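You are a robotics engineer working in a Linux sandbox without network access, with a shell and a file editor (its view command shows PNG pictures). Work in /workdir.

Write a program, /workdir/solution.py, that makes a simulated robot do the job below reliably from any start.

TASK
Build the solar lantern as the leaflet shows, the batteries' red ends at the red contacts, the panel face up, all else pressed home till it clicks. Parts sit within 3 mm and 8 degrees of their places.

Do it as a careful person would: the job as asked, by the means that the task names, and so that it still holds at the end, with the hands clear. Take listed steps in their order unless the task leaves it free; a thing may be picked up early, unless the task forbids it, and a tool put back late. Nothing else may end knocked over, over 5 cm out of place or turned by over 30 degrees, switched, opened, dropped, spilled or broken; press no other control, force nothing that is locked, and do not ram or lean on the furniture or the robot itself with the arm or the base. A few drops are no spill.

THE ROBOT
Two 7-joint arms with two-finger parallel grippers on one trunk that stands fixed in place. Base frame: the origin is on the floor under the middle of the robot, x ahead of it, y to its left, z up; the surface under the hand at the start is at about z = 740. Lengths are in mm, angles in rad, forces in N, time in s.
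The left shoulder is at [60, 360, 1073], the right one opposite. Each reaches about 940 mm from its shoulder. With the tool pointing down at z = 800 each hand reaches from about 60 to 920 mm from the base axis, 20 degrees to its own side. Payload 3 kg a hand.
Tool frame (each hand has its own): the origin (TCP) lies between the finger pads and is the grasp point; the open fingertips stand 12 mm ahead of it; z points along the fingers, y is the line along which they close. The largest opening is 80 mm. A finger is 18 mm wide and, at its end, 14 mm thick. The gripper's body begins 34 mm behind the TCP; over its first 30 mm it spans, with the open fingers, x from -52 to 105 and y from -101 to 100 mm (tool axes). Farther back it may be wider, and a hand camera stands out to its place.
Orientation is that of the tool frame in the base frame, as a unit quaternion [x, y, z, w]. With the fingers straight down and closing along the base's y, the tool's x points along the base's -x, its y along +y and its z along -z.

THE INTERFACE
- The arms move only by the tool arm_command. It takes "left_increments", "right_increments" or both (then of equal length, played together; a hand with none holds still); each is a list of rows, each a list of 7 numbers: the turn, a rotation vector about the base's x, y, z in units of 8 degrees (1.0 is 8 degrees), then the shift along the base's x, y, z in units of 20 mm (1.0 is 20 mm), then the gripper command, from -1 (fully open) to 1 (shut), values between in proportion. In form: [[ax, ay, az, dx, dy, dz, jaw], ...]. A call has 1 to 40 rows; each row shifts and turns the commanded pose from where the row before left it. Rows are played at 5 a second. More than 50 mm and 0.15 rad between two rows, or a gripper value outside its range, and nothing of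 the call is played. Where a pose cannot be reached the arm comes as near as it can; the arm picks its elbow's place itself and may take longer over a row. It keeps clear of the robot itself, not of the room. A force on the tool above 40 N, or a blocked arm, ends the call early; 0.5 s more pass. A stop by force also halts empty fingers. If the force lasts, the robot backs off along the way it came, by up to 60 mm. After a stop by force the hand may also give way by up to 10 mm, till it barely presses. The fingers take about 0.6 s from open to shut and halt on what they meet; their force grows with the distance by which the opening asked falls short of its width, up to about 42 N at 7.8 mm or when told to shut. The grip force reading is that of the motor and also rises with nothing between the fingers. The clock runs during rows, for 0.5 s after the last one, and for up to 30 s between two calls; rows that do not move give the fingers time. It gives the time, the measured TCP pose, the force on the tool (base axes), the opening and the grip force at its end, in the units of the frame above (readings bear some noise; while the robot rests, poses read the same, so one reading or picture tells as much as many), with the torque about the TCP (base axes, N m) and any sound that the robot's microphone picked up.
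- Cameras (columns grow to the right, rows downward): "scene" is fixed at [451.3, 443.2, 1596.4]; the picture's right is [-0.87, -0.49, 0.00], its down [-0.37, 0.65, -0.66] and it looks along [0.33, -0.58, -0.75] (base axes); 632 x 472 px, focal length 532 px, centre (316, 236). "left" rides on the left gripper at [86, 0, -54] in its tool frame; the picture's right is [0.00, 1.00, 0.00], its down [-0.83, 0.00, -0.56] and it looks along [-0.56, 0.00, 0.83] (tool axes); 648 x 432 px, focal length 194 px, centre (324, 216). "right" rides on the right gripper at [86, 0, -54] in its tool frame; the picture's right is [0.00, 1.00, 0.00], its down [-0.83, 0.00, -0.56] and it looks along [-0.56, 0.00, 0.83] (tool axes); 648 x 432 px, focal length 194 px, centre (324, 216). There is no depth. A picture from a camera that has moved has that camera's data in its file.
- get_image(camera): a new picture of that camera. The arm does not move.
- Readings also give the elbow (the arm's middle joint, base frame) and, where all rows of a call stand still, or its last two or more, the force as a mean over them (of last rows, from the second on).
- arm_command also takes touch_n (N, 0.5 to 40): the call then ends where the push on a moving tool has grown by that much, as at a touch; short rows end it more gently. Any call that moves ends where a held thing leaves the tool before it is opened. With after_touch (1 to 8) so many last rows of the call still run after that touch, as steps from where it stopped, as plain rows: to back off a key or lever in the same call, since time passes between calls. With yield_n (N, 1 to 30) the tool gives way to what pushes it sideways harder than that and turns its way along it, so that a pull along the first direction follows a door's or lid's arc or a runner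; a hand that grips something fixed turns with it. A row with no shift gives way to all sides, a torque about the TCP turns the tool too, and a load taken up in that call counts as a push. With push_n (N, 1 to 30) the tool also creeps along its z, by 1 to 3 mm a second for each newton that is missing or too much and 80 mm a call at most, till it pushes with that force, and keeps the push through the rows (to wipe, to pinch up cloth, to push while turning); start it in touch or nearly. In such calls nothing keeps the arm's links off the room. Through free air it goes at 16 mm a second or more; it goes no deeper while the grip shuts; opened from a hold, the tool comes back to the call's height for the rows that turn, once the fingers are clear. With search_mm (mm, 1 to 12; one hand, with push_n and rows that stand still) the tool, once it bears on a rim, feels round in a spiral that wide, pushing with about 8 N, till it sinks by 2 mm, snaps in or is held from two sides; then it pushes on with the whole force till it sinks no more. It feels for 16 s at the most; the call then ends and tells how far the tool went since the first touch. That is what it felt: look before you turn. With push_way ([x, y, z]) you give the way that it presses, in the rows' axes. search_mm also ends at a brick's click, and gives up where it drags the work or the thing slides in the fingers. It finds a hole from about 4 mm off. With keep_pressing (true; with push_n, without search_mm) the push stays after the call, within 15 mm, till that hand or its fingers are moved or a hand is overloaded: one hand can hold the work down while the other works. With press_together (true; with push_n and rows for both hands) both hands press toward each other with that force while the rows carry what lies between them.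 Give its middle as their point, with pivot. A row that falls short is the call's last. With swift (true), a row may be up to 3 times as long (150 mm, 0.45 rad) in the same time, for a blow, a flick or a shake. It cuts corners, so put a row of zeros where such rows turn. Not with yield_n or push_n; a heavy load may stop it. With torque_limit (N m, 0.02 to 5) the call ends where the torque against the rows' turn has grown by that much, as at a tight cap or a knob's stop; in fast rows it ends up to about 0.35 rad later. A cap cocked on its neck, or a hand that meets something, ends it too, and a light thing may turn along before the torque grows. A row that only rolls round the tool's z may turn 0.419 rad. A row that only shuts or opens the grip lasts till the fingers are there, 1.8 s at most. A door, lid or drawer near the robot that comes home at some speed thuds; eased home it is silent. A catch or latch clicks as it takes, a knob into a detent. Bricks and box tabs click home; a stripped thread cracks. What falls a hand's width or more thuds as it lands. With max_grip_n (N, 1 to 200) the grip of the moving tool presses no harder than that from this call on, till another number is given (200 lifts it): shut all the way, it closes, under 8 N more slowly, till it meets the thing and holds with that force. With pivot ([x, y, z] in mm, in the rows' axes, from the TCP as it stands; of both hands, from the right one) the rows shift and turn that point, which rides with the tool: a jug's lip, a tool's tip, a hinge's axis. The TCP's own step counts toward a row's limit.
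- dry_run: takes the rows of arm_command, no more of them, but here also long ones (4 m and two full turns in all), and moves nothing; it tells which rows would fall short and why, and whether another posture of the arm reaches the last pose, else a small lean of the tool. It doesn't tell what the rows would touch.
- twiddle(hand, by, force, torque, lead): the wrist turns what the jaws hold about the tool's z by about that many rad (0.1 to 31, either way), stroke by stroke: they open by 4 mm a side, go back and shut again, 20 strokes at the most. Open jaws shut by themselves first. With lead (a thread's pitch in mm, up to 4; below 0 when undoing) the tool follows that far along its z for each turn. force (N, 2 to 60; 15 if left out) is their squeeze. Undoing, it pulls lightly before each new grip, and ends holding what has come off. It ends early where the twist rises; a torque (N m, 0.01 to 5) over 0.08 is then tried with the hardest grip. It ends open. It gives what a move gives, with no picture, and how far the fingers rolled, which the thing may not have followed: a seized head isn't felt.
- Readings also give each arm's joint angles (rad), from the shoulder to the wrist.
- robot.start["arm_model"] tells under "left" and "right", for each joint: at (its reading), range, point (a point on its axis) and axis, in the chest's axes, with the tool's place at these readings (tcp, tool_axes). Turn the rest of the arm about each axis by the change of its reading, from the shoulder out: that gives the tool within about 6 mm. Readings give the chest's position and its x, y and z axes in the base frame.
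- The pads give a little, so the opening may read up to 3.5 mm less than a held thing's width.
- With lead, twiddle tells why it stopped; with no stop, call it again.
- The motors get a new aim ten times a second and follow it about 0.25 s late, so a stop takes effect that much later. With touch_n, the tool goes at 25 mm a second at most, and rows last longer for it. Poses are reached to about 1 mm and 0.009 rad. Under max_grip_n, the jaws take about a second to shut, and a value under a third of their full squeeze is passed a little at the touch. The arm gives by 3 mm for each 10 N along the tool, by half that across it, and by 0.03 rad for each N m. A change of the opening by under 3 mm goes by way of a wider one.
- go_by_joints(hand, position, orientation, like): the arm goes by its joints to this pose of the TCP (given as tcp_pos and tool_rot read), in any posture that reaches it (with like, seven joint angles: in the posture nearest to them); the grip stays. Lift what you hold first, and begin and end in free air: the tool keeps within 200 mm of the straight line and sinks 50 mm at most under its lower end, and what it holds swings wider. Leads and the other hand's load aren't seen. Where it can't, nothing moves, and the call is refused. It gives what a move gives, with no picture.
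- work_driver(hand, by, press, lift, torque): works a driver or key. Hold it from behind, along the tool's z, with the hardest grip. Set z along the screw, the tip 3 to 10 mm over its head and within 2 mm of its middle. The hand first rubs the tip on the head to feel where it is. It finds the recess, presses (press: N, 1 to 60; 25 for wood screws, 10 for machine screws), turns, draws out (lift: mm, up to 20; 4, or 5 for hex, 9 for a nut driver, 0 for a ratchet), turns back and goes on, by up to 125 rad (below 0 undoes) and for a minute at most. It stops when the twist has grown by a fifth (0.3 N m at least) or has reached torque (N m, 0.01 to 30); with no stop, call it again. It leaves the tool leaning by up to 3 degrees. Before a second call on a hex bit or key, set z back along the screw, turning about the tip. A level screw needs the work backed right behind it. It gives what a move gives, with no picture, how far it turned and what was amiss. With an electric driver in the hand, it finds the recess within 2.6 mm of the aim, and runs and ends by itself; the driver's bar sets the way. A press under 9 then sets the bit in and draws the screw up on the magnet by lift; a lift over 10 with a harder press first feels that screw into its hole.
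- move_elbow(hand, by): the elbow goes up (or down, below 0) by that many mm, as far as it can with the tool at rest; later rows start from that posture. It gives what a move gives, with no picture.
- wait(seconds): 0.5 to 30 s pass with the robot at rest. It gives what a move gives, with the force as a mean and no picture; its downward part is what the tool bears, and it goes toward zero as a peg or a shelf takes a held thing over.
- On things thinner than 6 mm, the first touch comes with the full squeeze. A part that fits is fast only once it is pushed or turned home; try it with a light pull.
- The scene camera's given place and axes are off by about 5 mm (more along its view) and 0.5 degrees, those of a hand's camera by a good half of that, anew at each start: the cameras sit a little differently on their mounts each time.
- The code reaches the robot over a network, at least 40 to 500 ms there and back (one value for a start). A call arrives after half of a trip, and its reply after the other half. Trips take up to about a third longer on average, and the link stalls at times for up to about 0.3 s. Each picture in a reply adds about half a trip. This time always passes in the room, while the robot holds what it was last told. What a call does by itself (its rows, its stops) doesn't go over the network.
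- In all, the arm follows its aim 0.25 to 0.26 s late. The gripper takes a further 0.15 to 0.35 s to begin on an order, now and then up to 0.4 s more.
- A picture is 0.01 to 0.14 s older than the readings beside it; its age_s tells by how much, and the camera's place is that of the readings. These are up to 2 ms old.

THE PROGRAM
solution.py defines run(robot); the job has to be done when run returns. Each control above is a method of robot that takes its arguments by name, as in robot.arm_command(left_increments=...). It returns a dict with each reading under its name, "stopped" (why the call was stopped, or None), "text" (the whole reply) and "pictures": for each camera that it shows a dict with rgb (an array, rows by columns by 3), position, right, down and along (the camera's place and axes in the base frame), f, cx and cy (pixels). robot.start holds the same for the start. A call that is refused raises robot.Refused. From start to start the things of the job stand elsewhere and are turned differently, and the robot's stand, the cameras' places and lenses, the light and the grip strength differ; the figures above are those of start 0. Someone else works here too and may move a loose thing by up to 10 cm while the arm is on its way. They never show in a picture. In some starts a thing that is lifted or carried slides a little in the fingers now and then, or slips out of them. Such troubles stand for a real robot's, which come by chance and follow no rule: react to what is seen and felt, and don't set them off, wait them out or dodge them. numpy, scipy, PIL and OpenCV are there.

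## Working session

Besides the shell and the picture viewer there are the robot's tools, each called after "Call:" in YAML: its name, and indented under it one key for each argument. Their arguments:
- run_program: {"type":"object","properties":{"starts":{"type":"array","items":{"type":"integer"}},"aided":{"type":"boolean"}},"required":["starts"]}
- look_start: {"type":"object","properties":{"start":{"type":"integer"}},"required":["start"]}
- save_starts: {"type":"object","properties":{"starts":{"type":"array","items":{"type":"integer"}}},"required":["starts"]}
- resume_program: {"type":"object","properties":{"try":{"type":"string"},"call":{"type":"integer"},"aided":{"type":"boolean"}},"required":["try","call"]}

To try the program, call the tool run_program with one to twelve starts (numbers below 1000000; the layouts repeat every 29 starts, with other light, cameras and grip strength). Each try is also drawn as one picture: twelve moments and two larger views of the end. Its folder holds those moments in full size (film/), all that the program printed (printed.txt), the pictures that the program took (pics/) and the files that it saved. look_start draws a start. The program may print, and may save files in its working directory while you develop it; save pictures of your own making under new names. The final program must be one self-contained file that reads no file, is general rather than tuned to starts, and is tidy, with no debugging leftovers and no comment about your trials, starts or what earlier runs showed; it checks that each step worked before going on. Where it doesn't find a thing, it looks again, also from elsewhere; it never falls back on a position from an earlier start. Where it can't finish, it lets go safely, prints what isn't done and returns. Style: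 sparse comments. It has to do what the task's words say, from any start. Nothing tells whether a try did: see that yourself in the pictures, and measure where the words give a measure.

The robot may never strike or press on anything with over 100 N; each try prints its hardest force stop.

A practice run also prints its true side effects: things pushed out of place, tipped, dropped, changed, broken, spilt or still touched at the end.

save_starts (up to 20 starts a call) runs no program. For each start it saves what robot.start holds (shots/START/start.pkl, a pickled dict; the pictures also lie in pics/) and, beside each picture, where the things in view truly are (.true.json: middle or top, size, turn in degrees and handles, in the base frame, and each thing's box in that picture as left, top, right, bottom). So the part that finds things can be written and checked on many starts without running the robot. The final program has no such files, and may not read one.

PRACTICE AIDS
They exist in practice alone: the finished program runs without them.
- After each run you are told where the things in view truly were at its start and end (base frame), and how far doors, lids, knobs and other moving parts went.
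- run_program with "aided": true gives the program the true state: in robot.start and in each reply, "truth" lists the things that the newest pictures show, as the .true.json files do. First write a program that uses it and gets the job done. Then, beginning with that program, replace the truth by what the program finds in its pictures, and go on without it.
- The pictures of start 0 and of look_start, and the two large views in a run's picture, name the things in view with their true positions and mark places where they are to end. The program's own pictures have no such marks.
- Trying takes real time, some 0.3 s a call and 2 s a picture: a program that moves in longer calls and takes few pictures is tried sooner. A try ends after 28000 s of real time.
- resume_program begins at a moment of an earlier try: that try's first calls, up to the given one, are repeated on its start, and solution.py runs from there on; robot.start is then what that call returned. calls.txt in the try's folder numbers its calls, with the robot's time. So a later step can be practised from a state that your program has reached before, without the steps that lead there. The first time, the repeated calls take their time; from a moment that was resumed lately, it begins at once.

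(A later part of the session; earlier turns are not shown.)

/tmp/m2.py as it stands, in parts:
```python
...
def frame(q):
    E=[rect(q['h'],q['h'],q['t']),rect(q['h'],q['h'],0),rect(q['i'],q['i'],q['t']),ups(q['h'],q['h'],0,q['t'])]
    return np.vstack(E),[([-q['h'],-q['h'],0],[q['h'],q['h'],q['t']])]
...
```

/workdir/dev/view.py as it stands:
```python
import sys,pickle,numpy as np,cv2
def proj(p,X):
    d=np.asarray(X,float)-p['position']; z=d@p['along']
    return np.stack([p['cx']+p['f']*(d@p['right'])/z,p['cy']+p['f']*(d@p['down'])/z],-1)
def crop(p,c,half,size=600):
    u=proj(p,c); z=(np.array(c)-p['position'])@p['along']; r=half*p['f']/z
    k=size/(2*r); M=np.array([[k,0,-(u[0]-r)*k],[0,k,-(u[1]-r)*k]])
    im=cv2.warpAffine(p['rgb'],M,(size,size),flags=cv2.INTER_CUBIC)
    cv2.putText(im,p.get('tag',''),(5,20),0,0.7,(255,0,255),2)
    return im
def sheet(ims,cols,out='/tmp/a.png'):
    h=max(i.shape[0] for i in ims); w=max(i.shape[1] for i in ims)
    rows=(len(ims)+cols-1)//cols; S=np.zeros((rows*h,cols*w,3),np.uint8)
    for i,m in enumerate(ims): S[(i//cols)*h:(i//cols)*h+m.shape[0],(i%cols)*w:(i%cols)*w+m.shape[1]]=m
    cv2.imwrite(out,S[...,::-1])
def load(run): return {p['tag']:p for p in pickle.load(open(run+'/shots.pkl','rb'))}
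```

View /tmp/a.png

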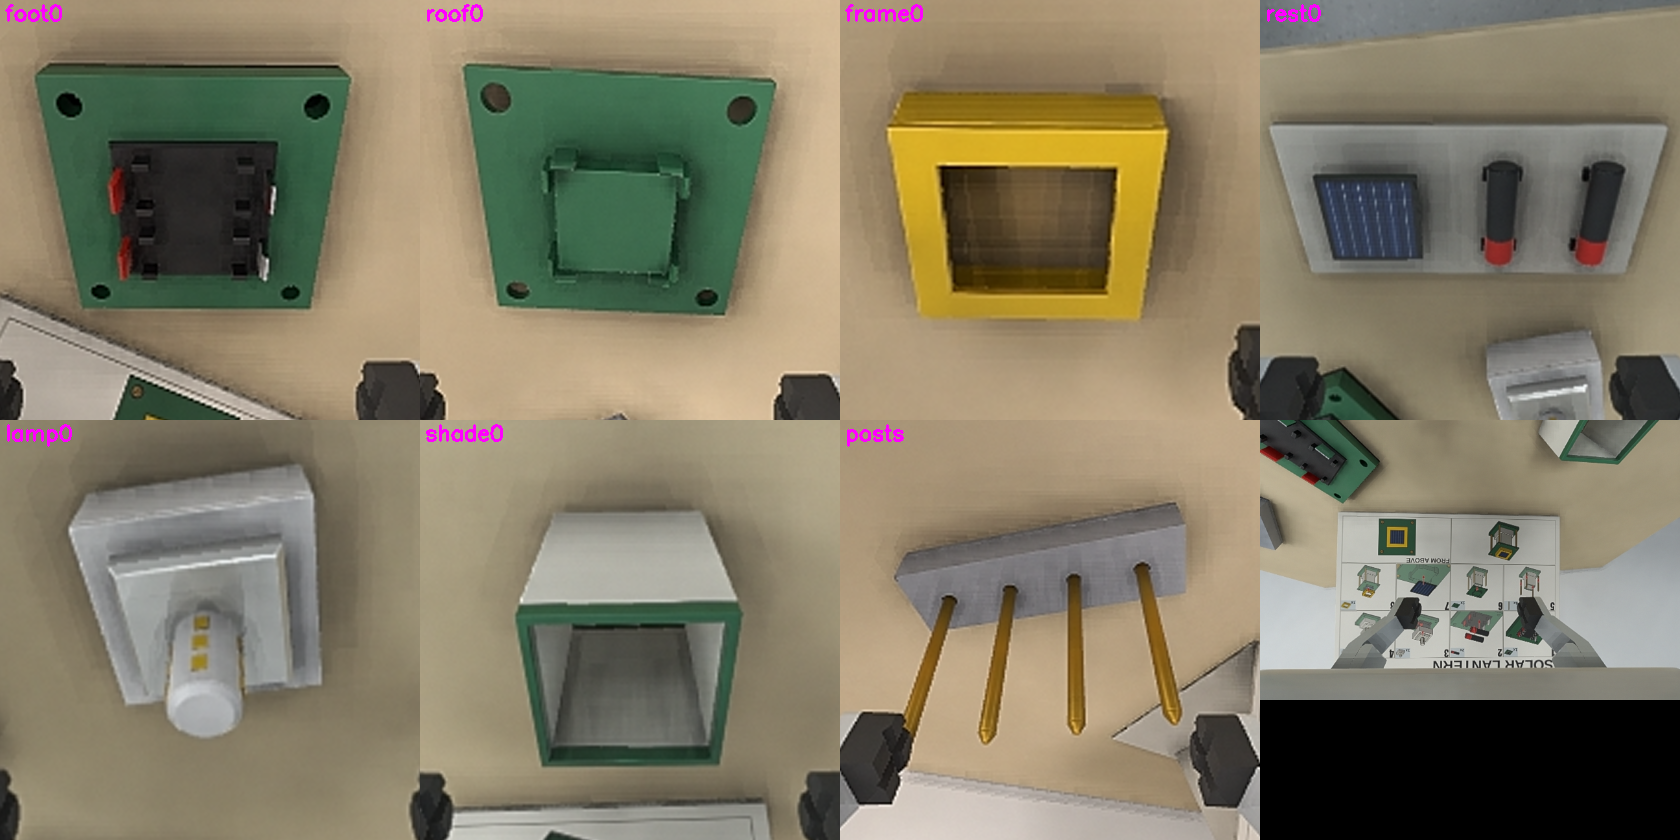

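```bash
mkdir -p /workdir/src; cd /workdir; cat > src/a_geom.py <<'E'
"""Builds the solar lantern: batteries, lamp, shade, posts, roof, panel, frame.

Parts are found by fitting box-and-rod models to the hand cameras' pictures.
Lengths are in mm, angles in degrees, poses are 4 x 4 matrices in the base frame.
"""
import itertools

import cv2
import numpy as np
from scipy.spatial.transform import Rotation

TABLE = 740.0
UP = np.array([0.0, 0.0, 1.0])
HANDS = ('left', 'right')
WOOD, GREEN, YELLOW, BRASS, RED, BLUE, PALE, DARK, ANY = range(9)


class Trouble(Exception):
    """A step did not work."""


# ---------------------------------------------------------------- geometry

def pose(p=(0, 0, 0), turn=(0, 0, 0)):
    T = np.eye(4)
    T[:3, :3] = Rotation.from_rotvec(np.radians(turn)).as_matrix()
    T[:3, 3] = p
    return T


def spin(yaw):
    return pose(turn=(0, 0, yaw))


def inv(T):
    return np.linalg.inv(T)


def apply(T, points):
    return np.asarray(points, float) @ T[:3, :3].T + T[:3, 3]


def shifted(T, d):
    return pose(d) @ T


def raised(T, dz):
    return shifted(T, dz * UP)


def turned(T, turn, about):
    return pose(about, turn) @ pose(-np.asarray(about)) @ T


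def unit(v):
    return v / np.maximum(np.linalg.norm(v, axis=-1, keepdims=True), 1e-9)


def turn_between(A, B):
    return np.degrees(Rotation.from_matrix(B[:3, :3] @ A[:3, :3].T).as_rotvec())


def distance(A, B):
    return np.linalg.norm(A[:3, 3] - B[:3, 3])


def wrap(angle):
    return (angle + 180) % 360 - 180


class Solids:
    """Boxes and rods (round about their own z), each with a pose, half sizes and a colour."""

    def __init__(self, T, half, rod, colour):
        self.T, self.half, self.rod, self.colour = T, half, rod, colour

    def __add__(self, other):
        return Solids(*(np.concatenate(pair) for pair in zip(vars(self).values(), vars(other).values())))

    def __getitem__(self, keep):
        return Solids(*(a[keep] for a in vars(self).values()))

    def moved(self, T):
        return Solids(T @ self.T, self.half, self.rod, self.colour)

    def grown(self, d):
        return Solids(self.T, self.half + d, self.rod, self.colour)

    def lowest(self):
        upright = np.abs(self.T[:, 2, :3]) * self.half
        across = np.where(self.rod, np.hypot(upright[:, 0], upright[:, 1]), upright[:, 0] + upright[:, 1])
        return (self.T[:, 2, 3] - across - upright[:, 2]).min()

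    def cast(self, eye, points):
        """First hit of each ray (1 is at its point, inf is none) and the colour there."""
        if not len(self.T) or not len(points):
            return np.full(len(points), np.inf), np.full(len(points), WOOD)
        R = self.T[:, :3, :3]
        o = np.einsum('mji,mj->mi', R, eye - self.T[:, :3, 3])[:, None]
        d = (points - eye) @ R + 1e-12
        h = self.half[:, None]
        a, b = (-h - o) / d, (h - o) / d
        near, far = np.minimum(a, b).max(2), np.maximum(a, b).min(2)
        r = self.rod
        if r.any():
            o, d = o[r, :, :2], d[r, :, :2]
            A, B = (d * d).sum(2), (o * d).sum(2)
            square = B * B - A * ((o * o).sum(2) - h[r, :, 0] ** 2)
            root = np.sqrt(np.maximum(square, 0))
            near[r] = np.maximum(near[r], (-B - root) / A)
            far[r] = np.where(square > 0, np.minimum(far[r], (-B + root) / A), -1)
        t = np.where((near < far) & (near > 0), near, np.inf)
        first = t.min(0)
        return first, np.where(np.isfinite(first), self.colour[t.argmin(0)], WOOD)

    def gap(self, other, enough=40.0):
        """A lower bound of the distance to other solids, by separating axes."""
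        d = other.T[None, :, :3, 3] - self.T[:, None, :3, 3]
        spans = [np.einsum('mij,mj->mi', np.abs(s.T[:, :3, :3]), s.half) for s in (self, other)]
        i, j = np.nonzero((np.abs(d) - spans[0][:, None] - spans[1][None]).max(2) < enough)
        if not len(i):
            return enough
        A, B = self.T[i, :3, :3], other.T[j, :3, :3]
        a, b = A.transpose(0, 2, 1), B.transpose(0, 2, 1)
        crossed = np.cross(a[:, :, None], b[:, None]).reshape(-1, 9, 3)
        axes = unit(np.concatenate([a, b, crossed, d[i, j, None]], 1))
        apart = np.abs(axes @ d[i, j, :, None])[..., 0]
        for solids, k, R in ((self, i, A), (other, j, B)):
            e = np.abs(axes @ R) * solids.half[k, None]
            apart -= e[..., 2] + np.where(solids.rod[k, None], np.hypot(e[..., 0], e[..., 1]), e[..., 0] + e[..., 1])
        apart[np.linalg.norm(axes, axis=2) < 0.5] = -np.inf
        return min(enough, apart.max(1).min())


NOTHING = Solids(np.zeros((0, 4, 4)), np.zeros((0, 3)), np.zeros(0, bool), np.zeros(0, int))


def box(colour, x, y, z, rod=False):
    """A solid between limits; a single number stands for plus and minus that much."""
    lo, hi = np.array([sorted(v) if np.ndim(v) else (-v, v) for v in (x, y, z)], float).T
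    return Solids(pose((lo + hi) / 2)[None], ((hi - lo) / 2)[None], np.array([rod]), np.array([colour]))


def rod(colour, radius, z, x=0, y=0):
    return box(colour, (x - radius, x + radius), (y - radius, y + radius), z, rod=True)


def join(solids):
    return sum(solids, NOTHING)


def fourfold(solids):
    return join(solids.moved(spin(a)) for a in (0, 90, 180, 270))


def walls(colour, inner, outer, z):
    return fourfold(box(colour, (inner, outer), outer, z))


def gripper(width):
    fingers = join(box(DARK, 9, (s * width / 2, s * (width / 2 + 14)), (-6, 12))
                   + box(PALE, 10.5, (s * width / 2, s * (width / 2 + 27)), (-34, -6)) for s in (1, -1))
    return fingers + PALM


PALM = (box(PALE, 24, 102, (-50, -34)) + box(PALE, 33, 103, (-104, -50)) + box(DARK, (-52, -29), 35, (-82, -45))
        + box(DARK, (30, 106), 16, (-82, -46)) + rod(PALE, 58, (-270, -104)))
E
cat > src/b_shapes.py <<'E'


# ---------------------------------------------------------------- the parts

class Model:
    """Solids with sample points on their skin, along their edges and just around them."""

    def __init__(self, solids, skin, colour, edges, tangents, halo):
        self.solids, self.skin, self.colour = solids, skin, colour
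        self.edges, self.tangents, self.halo = edges, tangents, halo

    @staticmethod
    def of(solids, step=4.0):
        rng = np.random.default_rng(0)
        skin, colour, edges, tangents, halo = [], [], [], [], []
        for T, half, is_rod, tint in zip(*vars(solids).values()):
            areas = half.prod() / half
            count = int(np.clip(areas.sum() * 8 / (1.6 * step) ** 2, 6, 220))
            q = rng.uniform(-1, 1, (count, 3))
            face = rng.choice(3, count, p=areas / areas.sum())
            q[np.arange(count), face] = rng.choice([-1, 1], count)
            if is_rod:
                q[:, :2] = unit(q[:, :2]) * np.abs(q[:, :2]).max(1, keepdims=True)
                a = np.linspace(0, 2 * np.pi, 20, endpoint=False)
                ends = (1, -1) if half[2] > 0.5 else (1,)
                e = np.vstack([np.c_[np.cos(a), np.sin(a), 0 * a + s] for s in ends])
                t = np.c_[-e[:, 1], e[:, 0], 0 * e[:, 0]]
                around = np.vstack([e, q[face < 2]])
            else:
                e, t = [], []
                for k, s1, s2 in itertools.product(range(3), (1, -1), (1, -1)):
                    n = int(2 * half[k] / step)
                    e += [np.roll([v, s1, s2], k) for v in np.linspace(-1, 1, n + 2)[1:-1]]
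                    t += [np.roll([1, 0, 0], k)] * n
                around = e = np.reshape(e, (-1, 3))
            skin.append(apply(T, q * half))
            colour.append(np.full(count, tint))
            edges.append(apply(T, e * half))
            tangents.append(np.reshape(t, (-1, 3)) @ T[:3, :3].T)
            halo.append(apply(T, around[::2] * (half + step)))
        return Model(solids, *map(np.concatenate, (skin, colour, edges, tangents, halo)))

    def __add__(self, other):
        pairs = list(zip(vars(self).values(), vars(other).values()))[1:]
        return Model(self.solids + other.solids, *map(np.concatenate, pairs))

    def moved(self, T):
        return Model(self.solids.moved(T), apply(T, self.skin), self.colour,
                     apply(T, self.edges), self.tangents @ T[:3, :3].T, apply(T, self.halo))


class Kind:
    """A sort of thing. Its z is up and 0 at its underside, as it stands in the lantern."""

    def __init__(self, name, solids, key, period=360, step=4.0):
        self.name, self.key, self.period = name, key, period
        self.model = Model.of(solids, step)


SIGNS = list(itertools.product((1, -1), (1, -1)))
ON_SIDE = pose(turn=(0, 90, 0))

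FOOT = Kind('foot', box(GREEN, 52, 52, (0, 16)) + box(DARK, 29.5, 29.5, (16, 18.7))
            + fourfold(rod(DARK, 4.2, (16, 16.1), 42, 42))
            + join(box(RED if a > 0 else PALE, (25.8 * a, 28 * a), (10 * b, 22 * b), (18.7, 33)) for a, b in SIGNS), GREEN)
BATTERY = Kind('battery', (rod(DARK, 7, (-25, 13)) + rod(RED, 7, (13, 25))).moved(raised(ON_SIDE, 7)), RED, step=2.5)
LAMP = Kind('lamp unit', box(PALE, 33, 33, (0, 27)) + box(PALE, 23.6, 23.6, (27, 33)) + rod(PALE, 9, (33, 67)), PALE, 90)
SHADE = Kind('shade', walls(PALE, 24, 27, (0, 67)) + walls(GREEN, 24, 27, (67, 72)), PALE, 90)
POST = Kind('post', rod(BRASS, 4, (0, 112)) + rod(BRASS, 2, (112, 117)), BRASS, 0, step=2.5)
ROOF = Kind('roof', box(GREEN, 52, 52, (8, 13)) + box(GREEN, 23, 23, (0, 8)) + box(GREEN, 22, 22, (13, 23))
            + fourfold(rod(ANY, 5, (13, 13.1), 42, 42)), GREEN, 90)
PANEL = Kind('solar panel', box(BLUE, 22, 22, (0, 3)), BLUE, 180, step=2.5)
FRAME = Kind('panel frame', walls(YELLOW, 19.6, 29, (0, 17)), YELLOW, 90, step=3.0)
REST = Kind('parts rest', box(PALE, 85, 40, (0, 6)), PALE)
HOLDER = Kind('post holder', box(PALE, 85, 25, (0, 25)), PALE, 180)
LEAFLET = Kind('leaflet', box(PALE, 210, (-4, 0), (0, 305)).moved(pose((0, -94, 0), (-30, 0, 0))), PALE, step=14.0)
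E
cat > /tmp/col.py <<'E'
import sys,pickle,json,glob
exec(open('/workdir/src/a_geom.py').read()+open('/workdir/src/b_shapes.py').read())
sys.path.insert(0,'/workdir/dev')
from view import *
np.set_printoptions(suppress=True,precision=2,linewidth=200)
K={'lantern foot':(FOOT,740),'lantern solar panel':(PANEL,755),'red-ended battery':(BATTERY,746),'lamp unit':(LAMP,740),'opal shade':(SHADE,740),'corner post':(POST,745),'lantern roof':(ROOF,740),'panel frame':(FRAME,740),'post holder':(HOLDER,740),'parts rest':(REST,740)}
print(glob.glob('/workdir/shots/0/pics/*'))
d=json.load(open(glob.glob('/workdir/shots/0/pics/*left*.true.json')[0])); print(str(d)[:900])
st=pickle.load(open('/workdir/shots/0/start.pkl','rb')); print({k:type(v) for k,v in st['pictures']['left'].items()})
E
python3 /tmp/col.py
```

```text
['/workdir/shots/0/pics/000_scene.png', '/workdir/shots/0/pics/000_left.json', '/workdir/shots/0/pics/000_left.png', '/workdir/shots/0/pics/000_scene.json', '/workdir/shots/0/pics/000_scene.true.json', '/workdir/shots/0/pics/000_right.true.json', '/workdir/shots/0/pics/000_right.png', '/workdir/shots/0/pics/000_left.true.json', '/workdir/shots/0/pics/000_right.json']
{'time_s': 0.0, 'things': [{'name': 'lantern foot', 'centre': [786.0, -81.0, 756.0], 'size': [104.0, 104.0, 33.0], 'yaw': -69.0, 'tilt': 0, 'foot_top_z': [740.0, 773.0], 'box': [226, 256, 286, 297]}, {'name': 'lantern solar panel', 'centre': [599.0, 0.0, 756.0], 'size': [44.0, 44.0, 3.0], 'yaw': -95.0, 'tilt': 0, 'foot_top_z': [755.0, 758.0], 'box': [267, 206, 292, 228]}, {'name': 'red-ended battery', 'centre': [609.0, 104.0, 753.0], 'size': [50.0, 14.0, 14.0], 'yaw': -5.0, 'tilt': 0, 'foot_top_z': [746.0, 760.0], 'box': [330, 207, 340, 232]}, {'name': 'red-ended battery', 'centre': [605.0, 59.0, 753.0], 'size':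 [50.0, 14.0, 14.0], 'yaw': -5.0, 'tilt': 0, 'foot_top_z': [746.0, 760.0], 'box': [307, 205, 316, 230]}, {'name': 'lamp unit', 'centre': [734.0, 83.0, 774.0], 'size': [66.0, 66.0, 68.0], 'yaw': -82.0, 'tilt': 0, 'foot_top_z': [740.0, 808.0], 'box': [307, 249, 340, 287]}, {'name': 
{'position': <class 'numpy.ndarray'>, 'right': <class 'numpy.ndarray'>, 'down': <class 'numpy.ndarray'>, 'along': <class 'numpy.ndarray'>, 'f': <class 'float'>, 'cx': <class 'float'>, 'cy': <class 'float'>, 'age_s': <class 'float'>, 'rgb': <class 'numpy.ndarray'>}
```

```bash
cd /workdir; cat > dev/tr.py <<'E'
import sys,pickle,json,glob,numpy as np
def things(n):
    out={}
    for f in sorted(glob.glob(f'/workdir/shots/{n}/pics/*.true.json')):
        for t in json.load(open(f))['things']: out[(t['name'],tuple(t['centre']))]=t
    return list(out.values())
def start(n): return pickle.load(open(f'/workdir/shots/{n}/start.pkl','rb'))
E
cat > /tmp/col.py <<'E'
exec(open('/workdir/src/a_geom.py').read()+open('/workdir/src/b_shapes.py').read())
import sys; sys.path.insert(0,'/workdir/dev')
from view import *
from tr import *
np.set_printoptions(suppress=True,precision=2,linewidth=200)
K={'lantern foot':(FOOT,740),'lantern solar panel':(PANEL,755),'red-ended battery':(BATTERY,746),'lamp unit':(LAMP,740),'opal shade':(SHADE,740),'corner post':(POST,745),'lantern roof':(ROOF,740),'panel frame':(FRAME,740),'post holder':(HOLDER,740),'parts rest':(REST,740)}
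from collections import defaultdict
D=defaultdict(list); TC=[]
for n in range(29):
    st=start(n); th=[t for t in things(n) if t['name'] in K]
    ms=[(t['name'],K[t['name']][0].model.moved(pose(t['centre'][:2]+[K[t['name']][1]],(0,0,t['yaw'])))) for t in th]
    allS=join(m.solids for _,m in ms)
    for h in HANDS:
        p=st['pictures'][h]; img=p['rgb'].astype(float)+4
        X=np.array([[x,y,740] for x in range(560,900,10) for y in range(-450,250,10)],float); u=proj(p,X); ok=(u[:,0]>0)&(u[:,0]<647)&(u[:,1]>0)&(u[:,1]<350)
        px=img[u[ok,1].astype(int),u[ok,0].astype(int)]
        if len(px)<50: continue
        tc=np.median(px,0); TC.append(tc)
        def feat(px):
            l=np.log(px/tc); return np.c_[l[:,0]-l[:,1],l[:,2]-l[:,1],l.mean(1)]
        D['table',0].append(feat(px))
        for name,m in ms:
            t,c=allS.cast(p['position'],m.skin); u=proj(p,m.skin)
            v=(t>.995)&(u[:,0]>0)&(u[:,0]<647)&(u[:,1]>0)&(u[:,1]<300)&(np.linalg.norm(m.skin-p['position'],axis=1)<480)
            for k in set(m.colour):
                w=v&(m.colour==k)
                if w.sum(): D[name,k].append(feat(img[u[w,1].astype(int),u[w,0].astype(int)]))
print(np.percentile(TC,[0,10,50,90,100],axis=0))
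ims=[]
for k,v in D.items():
    v=np.vstack(v); print(k,len(v),np.percentile(v,[25,50,75],axis=0).T.ravel())
    im=np.full((300,300,3),255,np.uint8); v=v[np.random.permutation(len(v))[:2500]]
    cv2.line(im,(120,0),(120,300),(200,200,200)); cv2.line(im,(0,120),(300,120),(200,200,200))
    for a,b,l in v: cv2.circle(im,(int(120+a*100),int(120-b*100)),1,(int(np.clip(255+l*150,0,255)),0,int(np.clip(-l*150,0,255))),-1)
    cv2.putText(im,f'{k[0]} {k[1]}',(3,290),0,.6,(0,0,0)); ims.append(im)
sheet(ims,6)
E
python3 /tmp/col.py
```

```text
[[134.  132.  116. ]
 [155.1 146.7 122.4]
 [172.5 158.5 134.5]
 [188.6 174.6 147.3]
 [212.  188.  162. ]]
('table', 0) 136879 [-0.05  0.01  0.01 -0.03 -0.02 -0.   -0.17 -0.    0.09]
('lantern foot', np.int64(1)) 1519 [-0.6  -0.54 -0.32 -0.14 -0.12 -0.09 -0.85 -0.66 -0.55]
('lantern foot', np.int64(7)) 2309 [-0.54 -0.12 -0.07 -0.09  0.13  0.17 -1.35 -1.16 -1.03]
('lantern solar panel', np.int64(5)) 3892 [-0.25 -0.22 -0.16  0.32  0.43  0.48 -0.82 -0.71 -0.6 ]
('red-ended battery', np.int64(4)) 971 [ 0.08  0.32  0.73  0.09  0.11  0.12 -0.65 -0.38 -0.13]
('red-ended battery', np.int64(7)) 4723 [-0.09 -0.06  0.1   0.12  0.14  0.17 -1.14 -0.98 -0.63]
('lamp unit', np.int64(6)) 2983 [-0.06 -0.06 -0.04  0.11  0.13  0.15 -0.14  0.    0.11]
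('opal shade', np.int64(1)) 1076 [-0.28 -0.16 -0.1  -0.07 -0.01  0.06 -0.68 -0.39 -0.13]
('opal shade', np.int64(6)) 4580 [-0.07 -0.05 -0.05  0.08  0.1   0.11 -0.19  0.01  0.14]
('parts rest', np.int64(6)) 2265 [-0.06 -0.06 -0.05  0.11  0.12  0.13 -0.22 -0.09  0.01]
('lantern foot', np.int64(4)) 290 [ 0.04  0.42  0.79 -0.1  -0.02  0.12 -1.46 -1.2  -0.83]
('lantern foot', np.int64(6)) 312 [-0.47 -0.33 -0.19 -0.05  0.04  0.1  -1.29 -0.97 -0.76]
('corner post', np.int64(3)) 2794 [ 0.02  0.11  0.17 -0.57 -0.26 -0.04 -0.72 -0.48 -0.14]
('lantern roof', np.int64(8)) 586 [-0.66 -0.58 -0.49 -0.22 -0.14 -0.11 -1.18 -0.8  -0.57]
('lantern roof', np.int64(1)) 4198 [-0.7  -0.67 -0.62 -0.16 -0.14 -0.12 -0.78 -0.62 -0.55]
('panel frame', np.int64(2)) 6314 [ 0.05  0.07  0.09 -1.1  -0.79 -0.43 -0.53 -0.23 -0.07]
('post holder', np.int64(6)) 547 [-0.1  -0.09 -0.06  0.14  0.18  0.2  -0.29 -0.11 -0.05]
```

View /tmp/a.png

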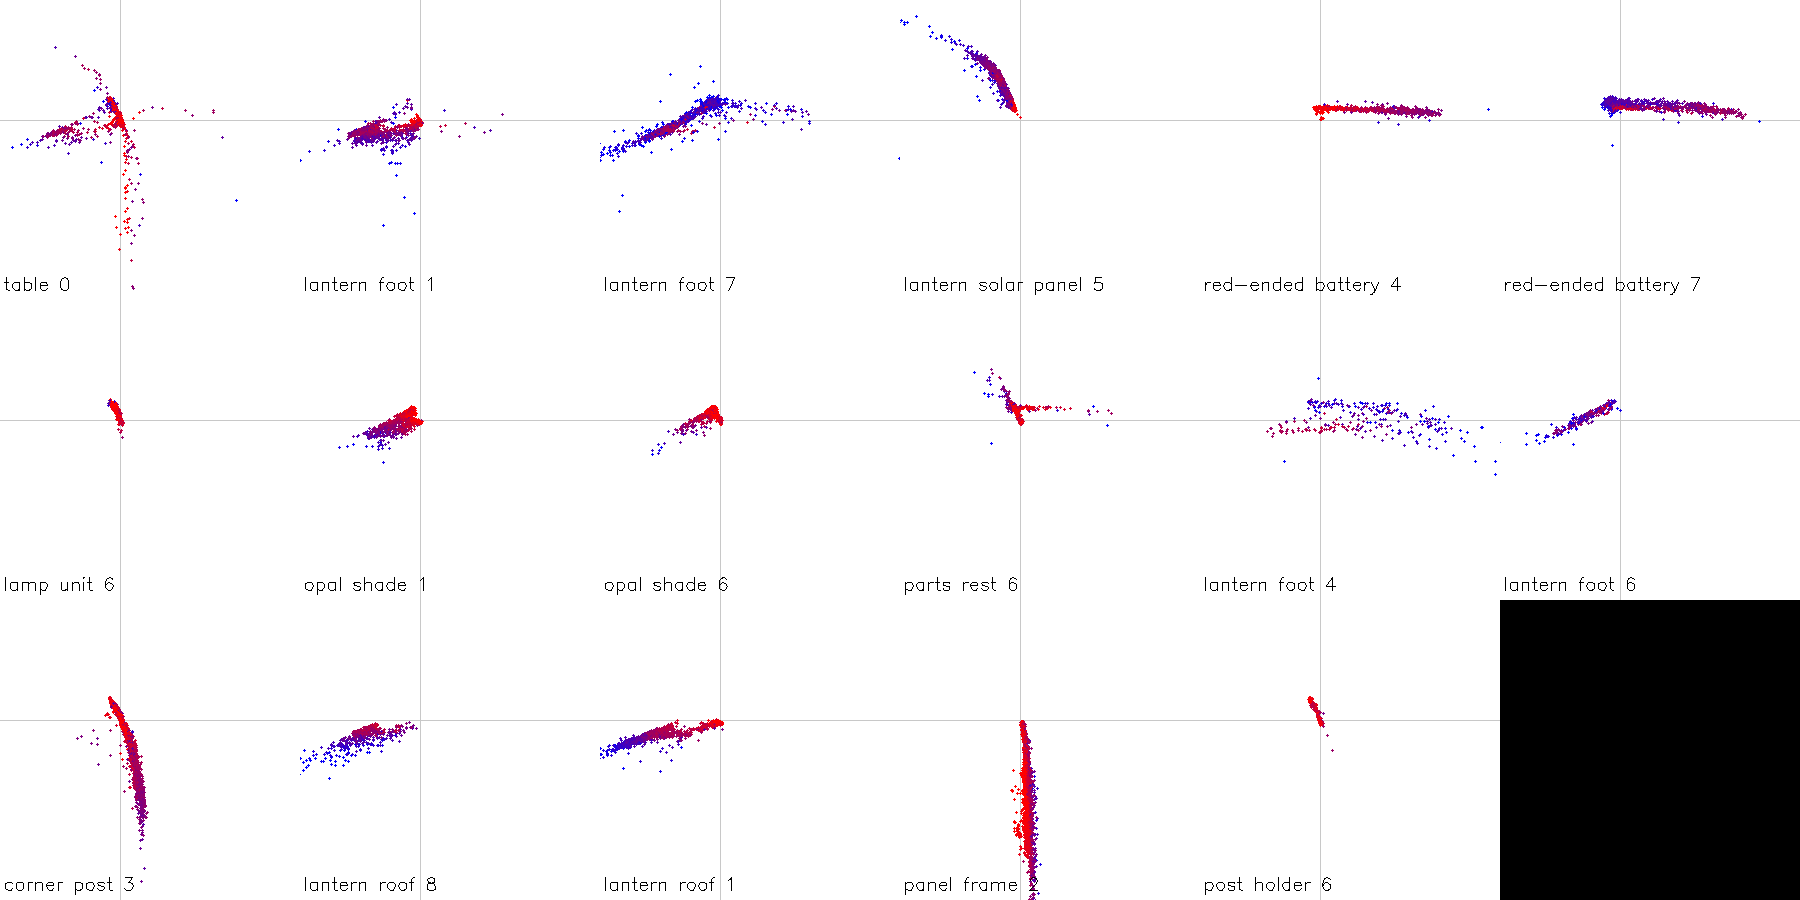

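```bash
cd /workdir; cat > /tmp/m.py <<'E'
exec(open('/workdir/src/a_geom.py').read())
import sys; sys.path.insert(0,'/workdir/dev')
from tr import *
from view import load
np.set_printoptions(suppress=True,precision=3,linewidth=200)
for n in range(0,29,4):
    st=start(n)
    for h in HANDS:
        p=st['pictures'][h]; R=Rotation.from_quat(st[h+'_tool_rot']).as_matrix()
        print(n,h,R.T@(p['position']-st[h+'_tcp_pos']),R.T@p['along'],R.T@p['right'],round(p['f'],1),p['cx'],p['cy'],st[h+'_tool_rot'],st[h+'_tcp_pos'],p['rgb'].shape)
print(st.keys()); print(st['arm_model']['left'])
for run in('003_start0','007_start18'):
  for t,p in list(load('runs/'+run).items())[:16]:
    h=p['cam']
    if h=='scene': continue
    s=p['state']; R=Rotation.from_quat(s[h+'_tool_rot']).as_matrix()
    print(t,h,p['position']-s[h+'_tcp_pos']-R@[86,0,-54],R.T@p['along'],R.T@p['right'],s[h+'_tool_rot'],p['age_s'])
E
python3 /tmp/m.py
```

```text
0 left [ 86.    0.  -53.3] [-0.563  0.001  0.826] [ 0.001  1.    -0.001] 194.1 324.0 216.0 [0.0, 1.0, 0.0, 0.0] [478.3, 81.9, 1004.3] (432, 648, 3)
0 right [ 84.8  -0.6 -54.5] [-0.563  0.     0.826] [ 0.  1. -0.] 194.1 324.0 216.0 [0.0, 1.0, 0.0, 0.0] [553.1, -326.0, 987.7] (432, 648, 3)
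4 left [ 86.4  -0.2 -53.8] [-0.562  0.001  0.827] [ 0.001  1.    -0.001] 194.1 324.0 216.0 [0.0, 1.0, 0.0, 0.0] [623.5, 115.9, 1055.9] (432, 648, 3)
4 right [ 87.3   1.1 -54.4] [-0.562  0.001  0.827] [ 0.001  1.    -0.   ] 194.1 324.0 216.0 [0.0, 1.0, 0.0, 0.0] [462.8, -343.9, 1043.5] (432, 648, 3)
8 left [ 86.1   0.3 -53.5] [-0.561  0.001  0.828] [-0.     1.    -0.001] 194.1 324.0 216.0 [0.0, 1.0, 0.0, 0.0] [552.4, 109.4, 979.8] (432, 648, 3)
8 right [ 85.1  -1.5 -54.6] [-0.561  0.001  0.828] [-0.     1.    -0.001] 194.1 324.0 216.0 [0.0, 1.0, 0.0, 0.0] [517.0, -383.0, 1052.3] (432, 648, 3)
12 left [ 86.3   0.3 -53.3] [-0.561 -0.001  0.828] [-0.     1.     0.001] 194.1 324.0 216.0 [0.0, 1.0, 0.0, 0.0] [535.4, 160.3, 1080.7] (432, 648, 3)
12 right [ 85.    0.6 -54.3] [-0.561 -0.001  0.828] [0.    1.    0.001] 194.1 324.0 216.0 [0.0, 1.0, 0.0, 0.0] [523.9, -283.7, 1018.6] (432, 648, 3)
16 left [ 86.3   0.5 -53.5] [-0.562 -0.     0.827] [-0.001  1.    -0.   ] 194.1 324.0 216.0 [0.0, 1.0, 0.0, 0.0] [664.6, 142.1, 1039.5] (432, 648, 3)
16 right [ 84.4   0.2 -54.6] [-0.562 -0.001  0.827] [-0.001  1.    -0.   ] 194.1 324.0 216.0 [0.0, 1.0, 0.0, 0.0] [518.1, -365.0, 1036.3] (432, 648, 3)
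20 left [ 86.5  -0.3 -53.5] [-0.562  0.     0.827] [0.002 1.    0.001] 194.1 324.0 216.0 [0.0, 1.0, 0.0, 0.0] [503.7, 155.4, 1046.9] (432, 648, 3)
20 right [ 88.    0.3 -54.3] [-0.562 -0.     0.827] [0.001 1.    0.001] 194.1 324.0 216.0 [0.0, 1.0, 0.0, 0.0] [565.7, -338.7, 1038.3] (432, 648, 3)
24 left [ 86.3   0.  -53.3] [-0.562  0.001  0.827] [ 0.     1.    -0.001] 194.1 324.0 216.0 [0.0, 1.0, 0.0, 0.0] [507.0, 115.0, 1058.8] (432, 648, 3)
24 right [ 84.9   0.7 -54.1] [-0.562  0.001  0.827] [ 0.001  1.    -0.   ] 194.1 324.0 216.0 [0.0, 1.0, 0.0, 0.0] [487.0, -356.6, 1021.4] (432, 648, 3)
28 left [ 86.2  -0.1 -53.6] [-0.562 -0.002  0.827] [-0.001  1.     0.002] 194.1 324.0 216.0 [0.0, 1.0, 0.0, 0.0] [674.1, 118.7, 1077.7] (432, 648, 3)
28 right [ 85.4  -1.  -54.2] [-0.563 -0.002  0.827] [-0.001  1.     0.002] 194.1 324.0 216.0 [0.0, 1.0, 0.0, 0.0] [561.0, -330.7, 1023.5] (432, 648, 3)
dict_keys(['stopped', 'text', 'time', 'left_tcp_pos', 'left_tool_rot', 'left_wrist_force', 'left_wrist_torque', 'left_grip_width', 'left_finger_force', 'left_joint angles', 'left_elbow', 'right_tcp_pos', 'right_tool_rot', 'right_wrist_force', 'right_wrist_torque', 'right_grip_width', 'right_finger_force', 'right_joint angles', 'right_elbow', 'chest position', 'chest axes', 'pictures', 'arm_model'])
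{'at': [0.33214, 0.34156, 0.04974, 1.59087, -0.0178, 1.20969, 0.38537], 'range': [[-2.86234, 2.86234], [-1.72788, 1.72788], [-2.86234, 2.86234], [0.10472, 3.03687], [-2.86234, 2.86234], [-0.57596, 3.12414], [-3.64774, 2.07694]], 'point': [[60.0, 360.0, 0.0], [60.0, 360.0, 0.0], [160.1, 325.5, 297.7], [232.1, 296.3, 270.2], [592.6, 151.7, 211.6], [592.6, 151.7, 211.6], [674.1, 118.6, 104.6]], 'axis': [[0.0, 0.0, -1.0], [0.326, 0.9454, 0.0], [-0.3166, 0.1092, -0.9422], [0.37, 0.9289, -0.0167], [-0.8669, 0.3516, 0.3533], [0.3759, 0.9267, 0.0], [0.0, 0.0, 1.0]], 'slides': [False, False, False, False, False, False, False], 'tcp': [674.1, 118.6, 4.6], 'tool_axes': [[-1.0, -0.0001, 0.0], [-0.0001, 1.0, 0.0], [0.0, 0.0, -1.0]]}
foot0 right [ 1.557 -0.572  0.6  ] [-0.563 -0.001  0.827] [-0.001  1.     0.001] [-0.181, 0.984, 0.001, 0.001] 0.099
foot1 right [ 1.402 -0.511  0.301] [-0.563 -0.     0.826] [-0.  1.  0.] [-0.185, 0.983, 0.001, 0.001] 0.101
foot2 right [ 1.02  -0.893  1.168] [-0.563 -0.001  0.826] [-0.     1.     0.001] [-0.184, 0.98, -0.015, -0.08] 0.102
foot3 right [ 1.28  -0.734  0.487] [-0.562  0.002  0.827] [ 0.001  1.    -0.001] [-0.177, 0.968, 0.033, 0.172] 0.108
foot4 right [ 1.304 -0.904  0.424] [-0.564  0.003  0.826] [ 0.002  1.    -0.002] [0.259, 0.966, -0.002, -0.001] 0.107
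foot5 right [ 1.677 -0.548  0.678] [-0.563 -0.     0.826] [0.001 1.    0.001] [-0.574, 0.819, 0.0, -0.003] 0.124
foot6 right [ 1.51  -0.878  0.339] [-0.563 -0.001  0.827] [-0.001  1.     0.   ] [0.824, -0.566, -0.001, -0.001] 0.106
roof0 right [ 1.174 -0.357  0.585] [-0.563 -0.001  0.826] [0.    1.    0.001] [-0.002, 1.0, 0.0, -0.003] 0.101
roof1 right [ 1.297 -0.49   0.404] [-0.565  0.     0.825] [-0.     1.    -0.001] [0.001, 0.966, 0.001, -0.257] 0.102
roof2 right [ 1.153 -0.4    0.637] [-0.562 -0.001  0.827] [0.001 1.    0.001] [0.002, 0.985, 0.001, 0.173] 0.125
frame0 right [ 1.461 -0.394  0.239] [-0.565  0.002  0.825] [ 0.002  1.    -0.   ] [0.13, 0.992, -0.003, 0.001] 0.113
frame1 right [ 1.545 -0.391  0.489] [-0.563  0.     0.826] [ 0.001  1.    -0.   ] [0.124, 0.958, 0.034, -0.256] 0.105
frame2 right [ 1.402 -0.142  0.209] [-0.564  0.001  0.826] [ 0.     1.    -0.001] [0.13, 0.976, -0.021, 0.171] 0.111
posts right [ 0.868 -0.409 -0.691] [-0.565 -0.002  0.825] [-0.003  1.     0.001] [-0.175, 0.981, 0.016, 0.086] 0.128
rest0 left [ 0.234  0.557 -0.456] [-0.563  0.     0.826] [0.001 1.    0.001] [0.045, 0.999, -0.002, -0.001] 0.101
rest1 left [-0.255 -0.057 -0.348] [-0.563  0.002  0.827] [-0.     1.    -0.002] [0.04, 0.999, 0.003, 0.001] 0.109
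bat0in left [-0.077 -0.241 -0.554] [-0.564  0.001  0.826] [ 0.     1.    -0.001] [0.531, 0.847, -0.001, -0.001] 0.044
bat1in left [ 0.429  0.016 -0.763] [-0.562  0.001  0.827] [ 0.     1.    -0.001] [0.534, 0.846, -0.001, 0.001] 0.024
lampheld left [-0.194 -0.32  -0.43 ] [-0.562  0.     0.827] [-0.  1. -0.] [0.175, 0.984, -0.002, 0.003] 0.02
lampover left [ 0.104 -0.238 -0.394] [-0.561 -0.002  0.828] [-0.001  1.     0.001] [-0.222, 0.975, 0.001, 0.001] 0.018
lampin left [-0.468 -0.219  0.236] [-0.563 -0.002  0.827] [-0.001  1.     0.002] [-0.222, 0.975, 0.0, 0.002] 0.018
shadeheld left [-0.167 -0.29  -0.588] [-0.562 -0.001  0.827] [0.    1.    0.001] [-0.08, 0.991, -0.014, 0.106] 0.034
shadeover left [ 0.021  0.233 -0.929] [-0.563  0.001  0.827] [0.001 1.    0.   ] [0.527, 0.843, -0.075, 0.078] 0.032
shadein left [-0.101 -0.171 -0.592] [-0.564  0.     0.826] [0.002 1.    0.001] [0.527, 0.843, -0.074, 0.077] 0.027
post0held right [-1.186 -1.223  0.77 ] [-0.561 -0.     0.828] [0. 1. 0.] [-0.001, 0.999, 0.001, 0.044] 0.035
post0over right [-1.656 -1.043  0.644] [-0.562  0.001  0.827] [ 0.     1.    -0.001] [-0.579, 0.814, 0.026, 0.036] 0.017
post0in right [-1.916 -1.047  0.85 ] [-0.562 -0.001  0.827] [-0.001  1.     0.001] [-0.579, 0.814, 0.026, 0.034] 0.018
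post1held right [-1.685 -1.1    0.47 ] [-0.561 -0.     0.827] [0.001 1.    0.001] [0.0, 0.999, 0.001, 0.044] 0.031
post1over right [-1.761 -0.917  0.246] [-0.563 -0.     0.827] [-0.  1.  0.] [0.165, 0.985, -0.008, 0.042] 0.032
post1in right [-1.267 -0.761  0.991] [-0.563 -0.002  0.826] [-0.002  1.     0.002] [0.167, 0.985, -0.007, 0.043] 0.039
post2held right [-1.778 -0.823  0.69 ] [-0.561 -0.002  0.828] [-0.001  1.     0.002] [-0.001, 0.999, 0.001, 0.043] 0.034
post2over right [-1.652 -1.338  0.598] [-0.561 -0.     0.827] [0. 1. 0.] [0.168, 0.985, -0.008, 0.044] 0.042
```

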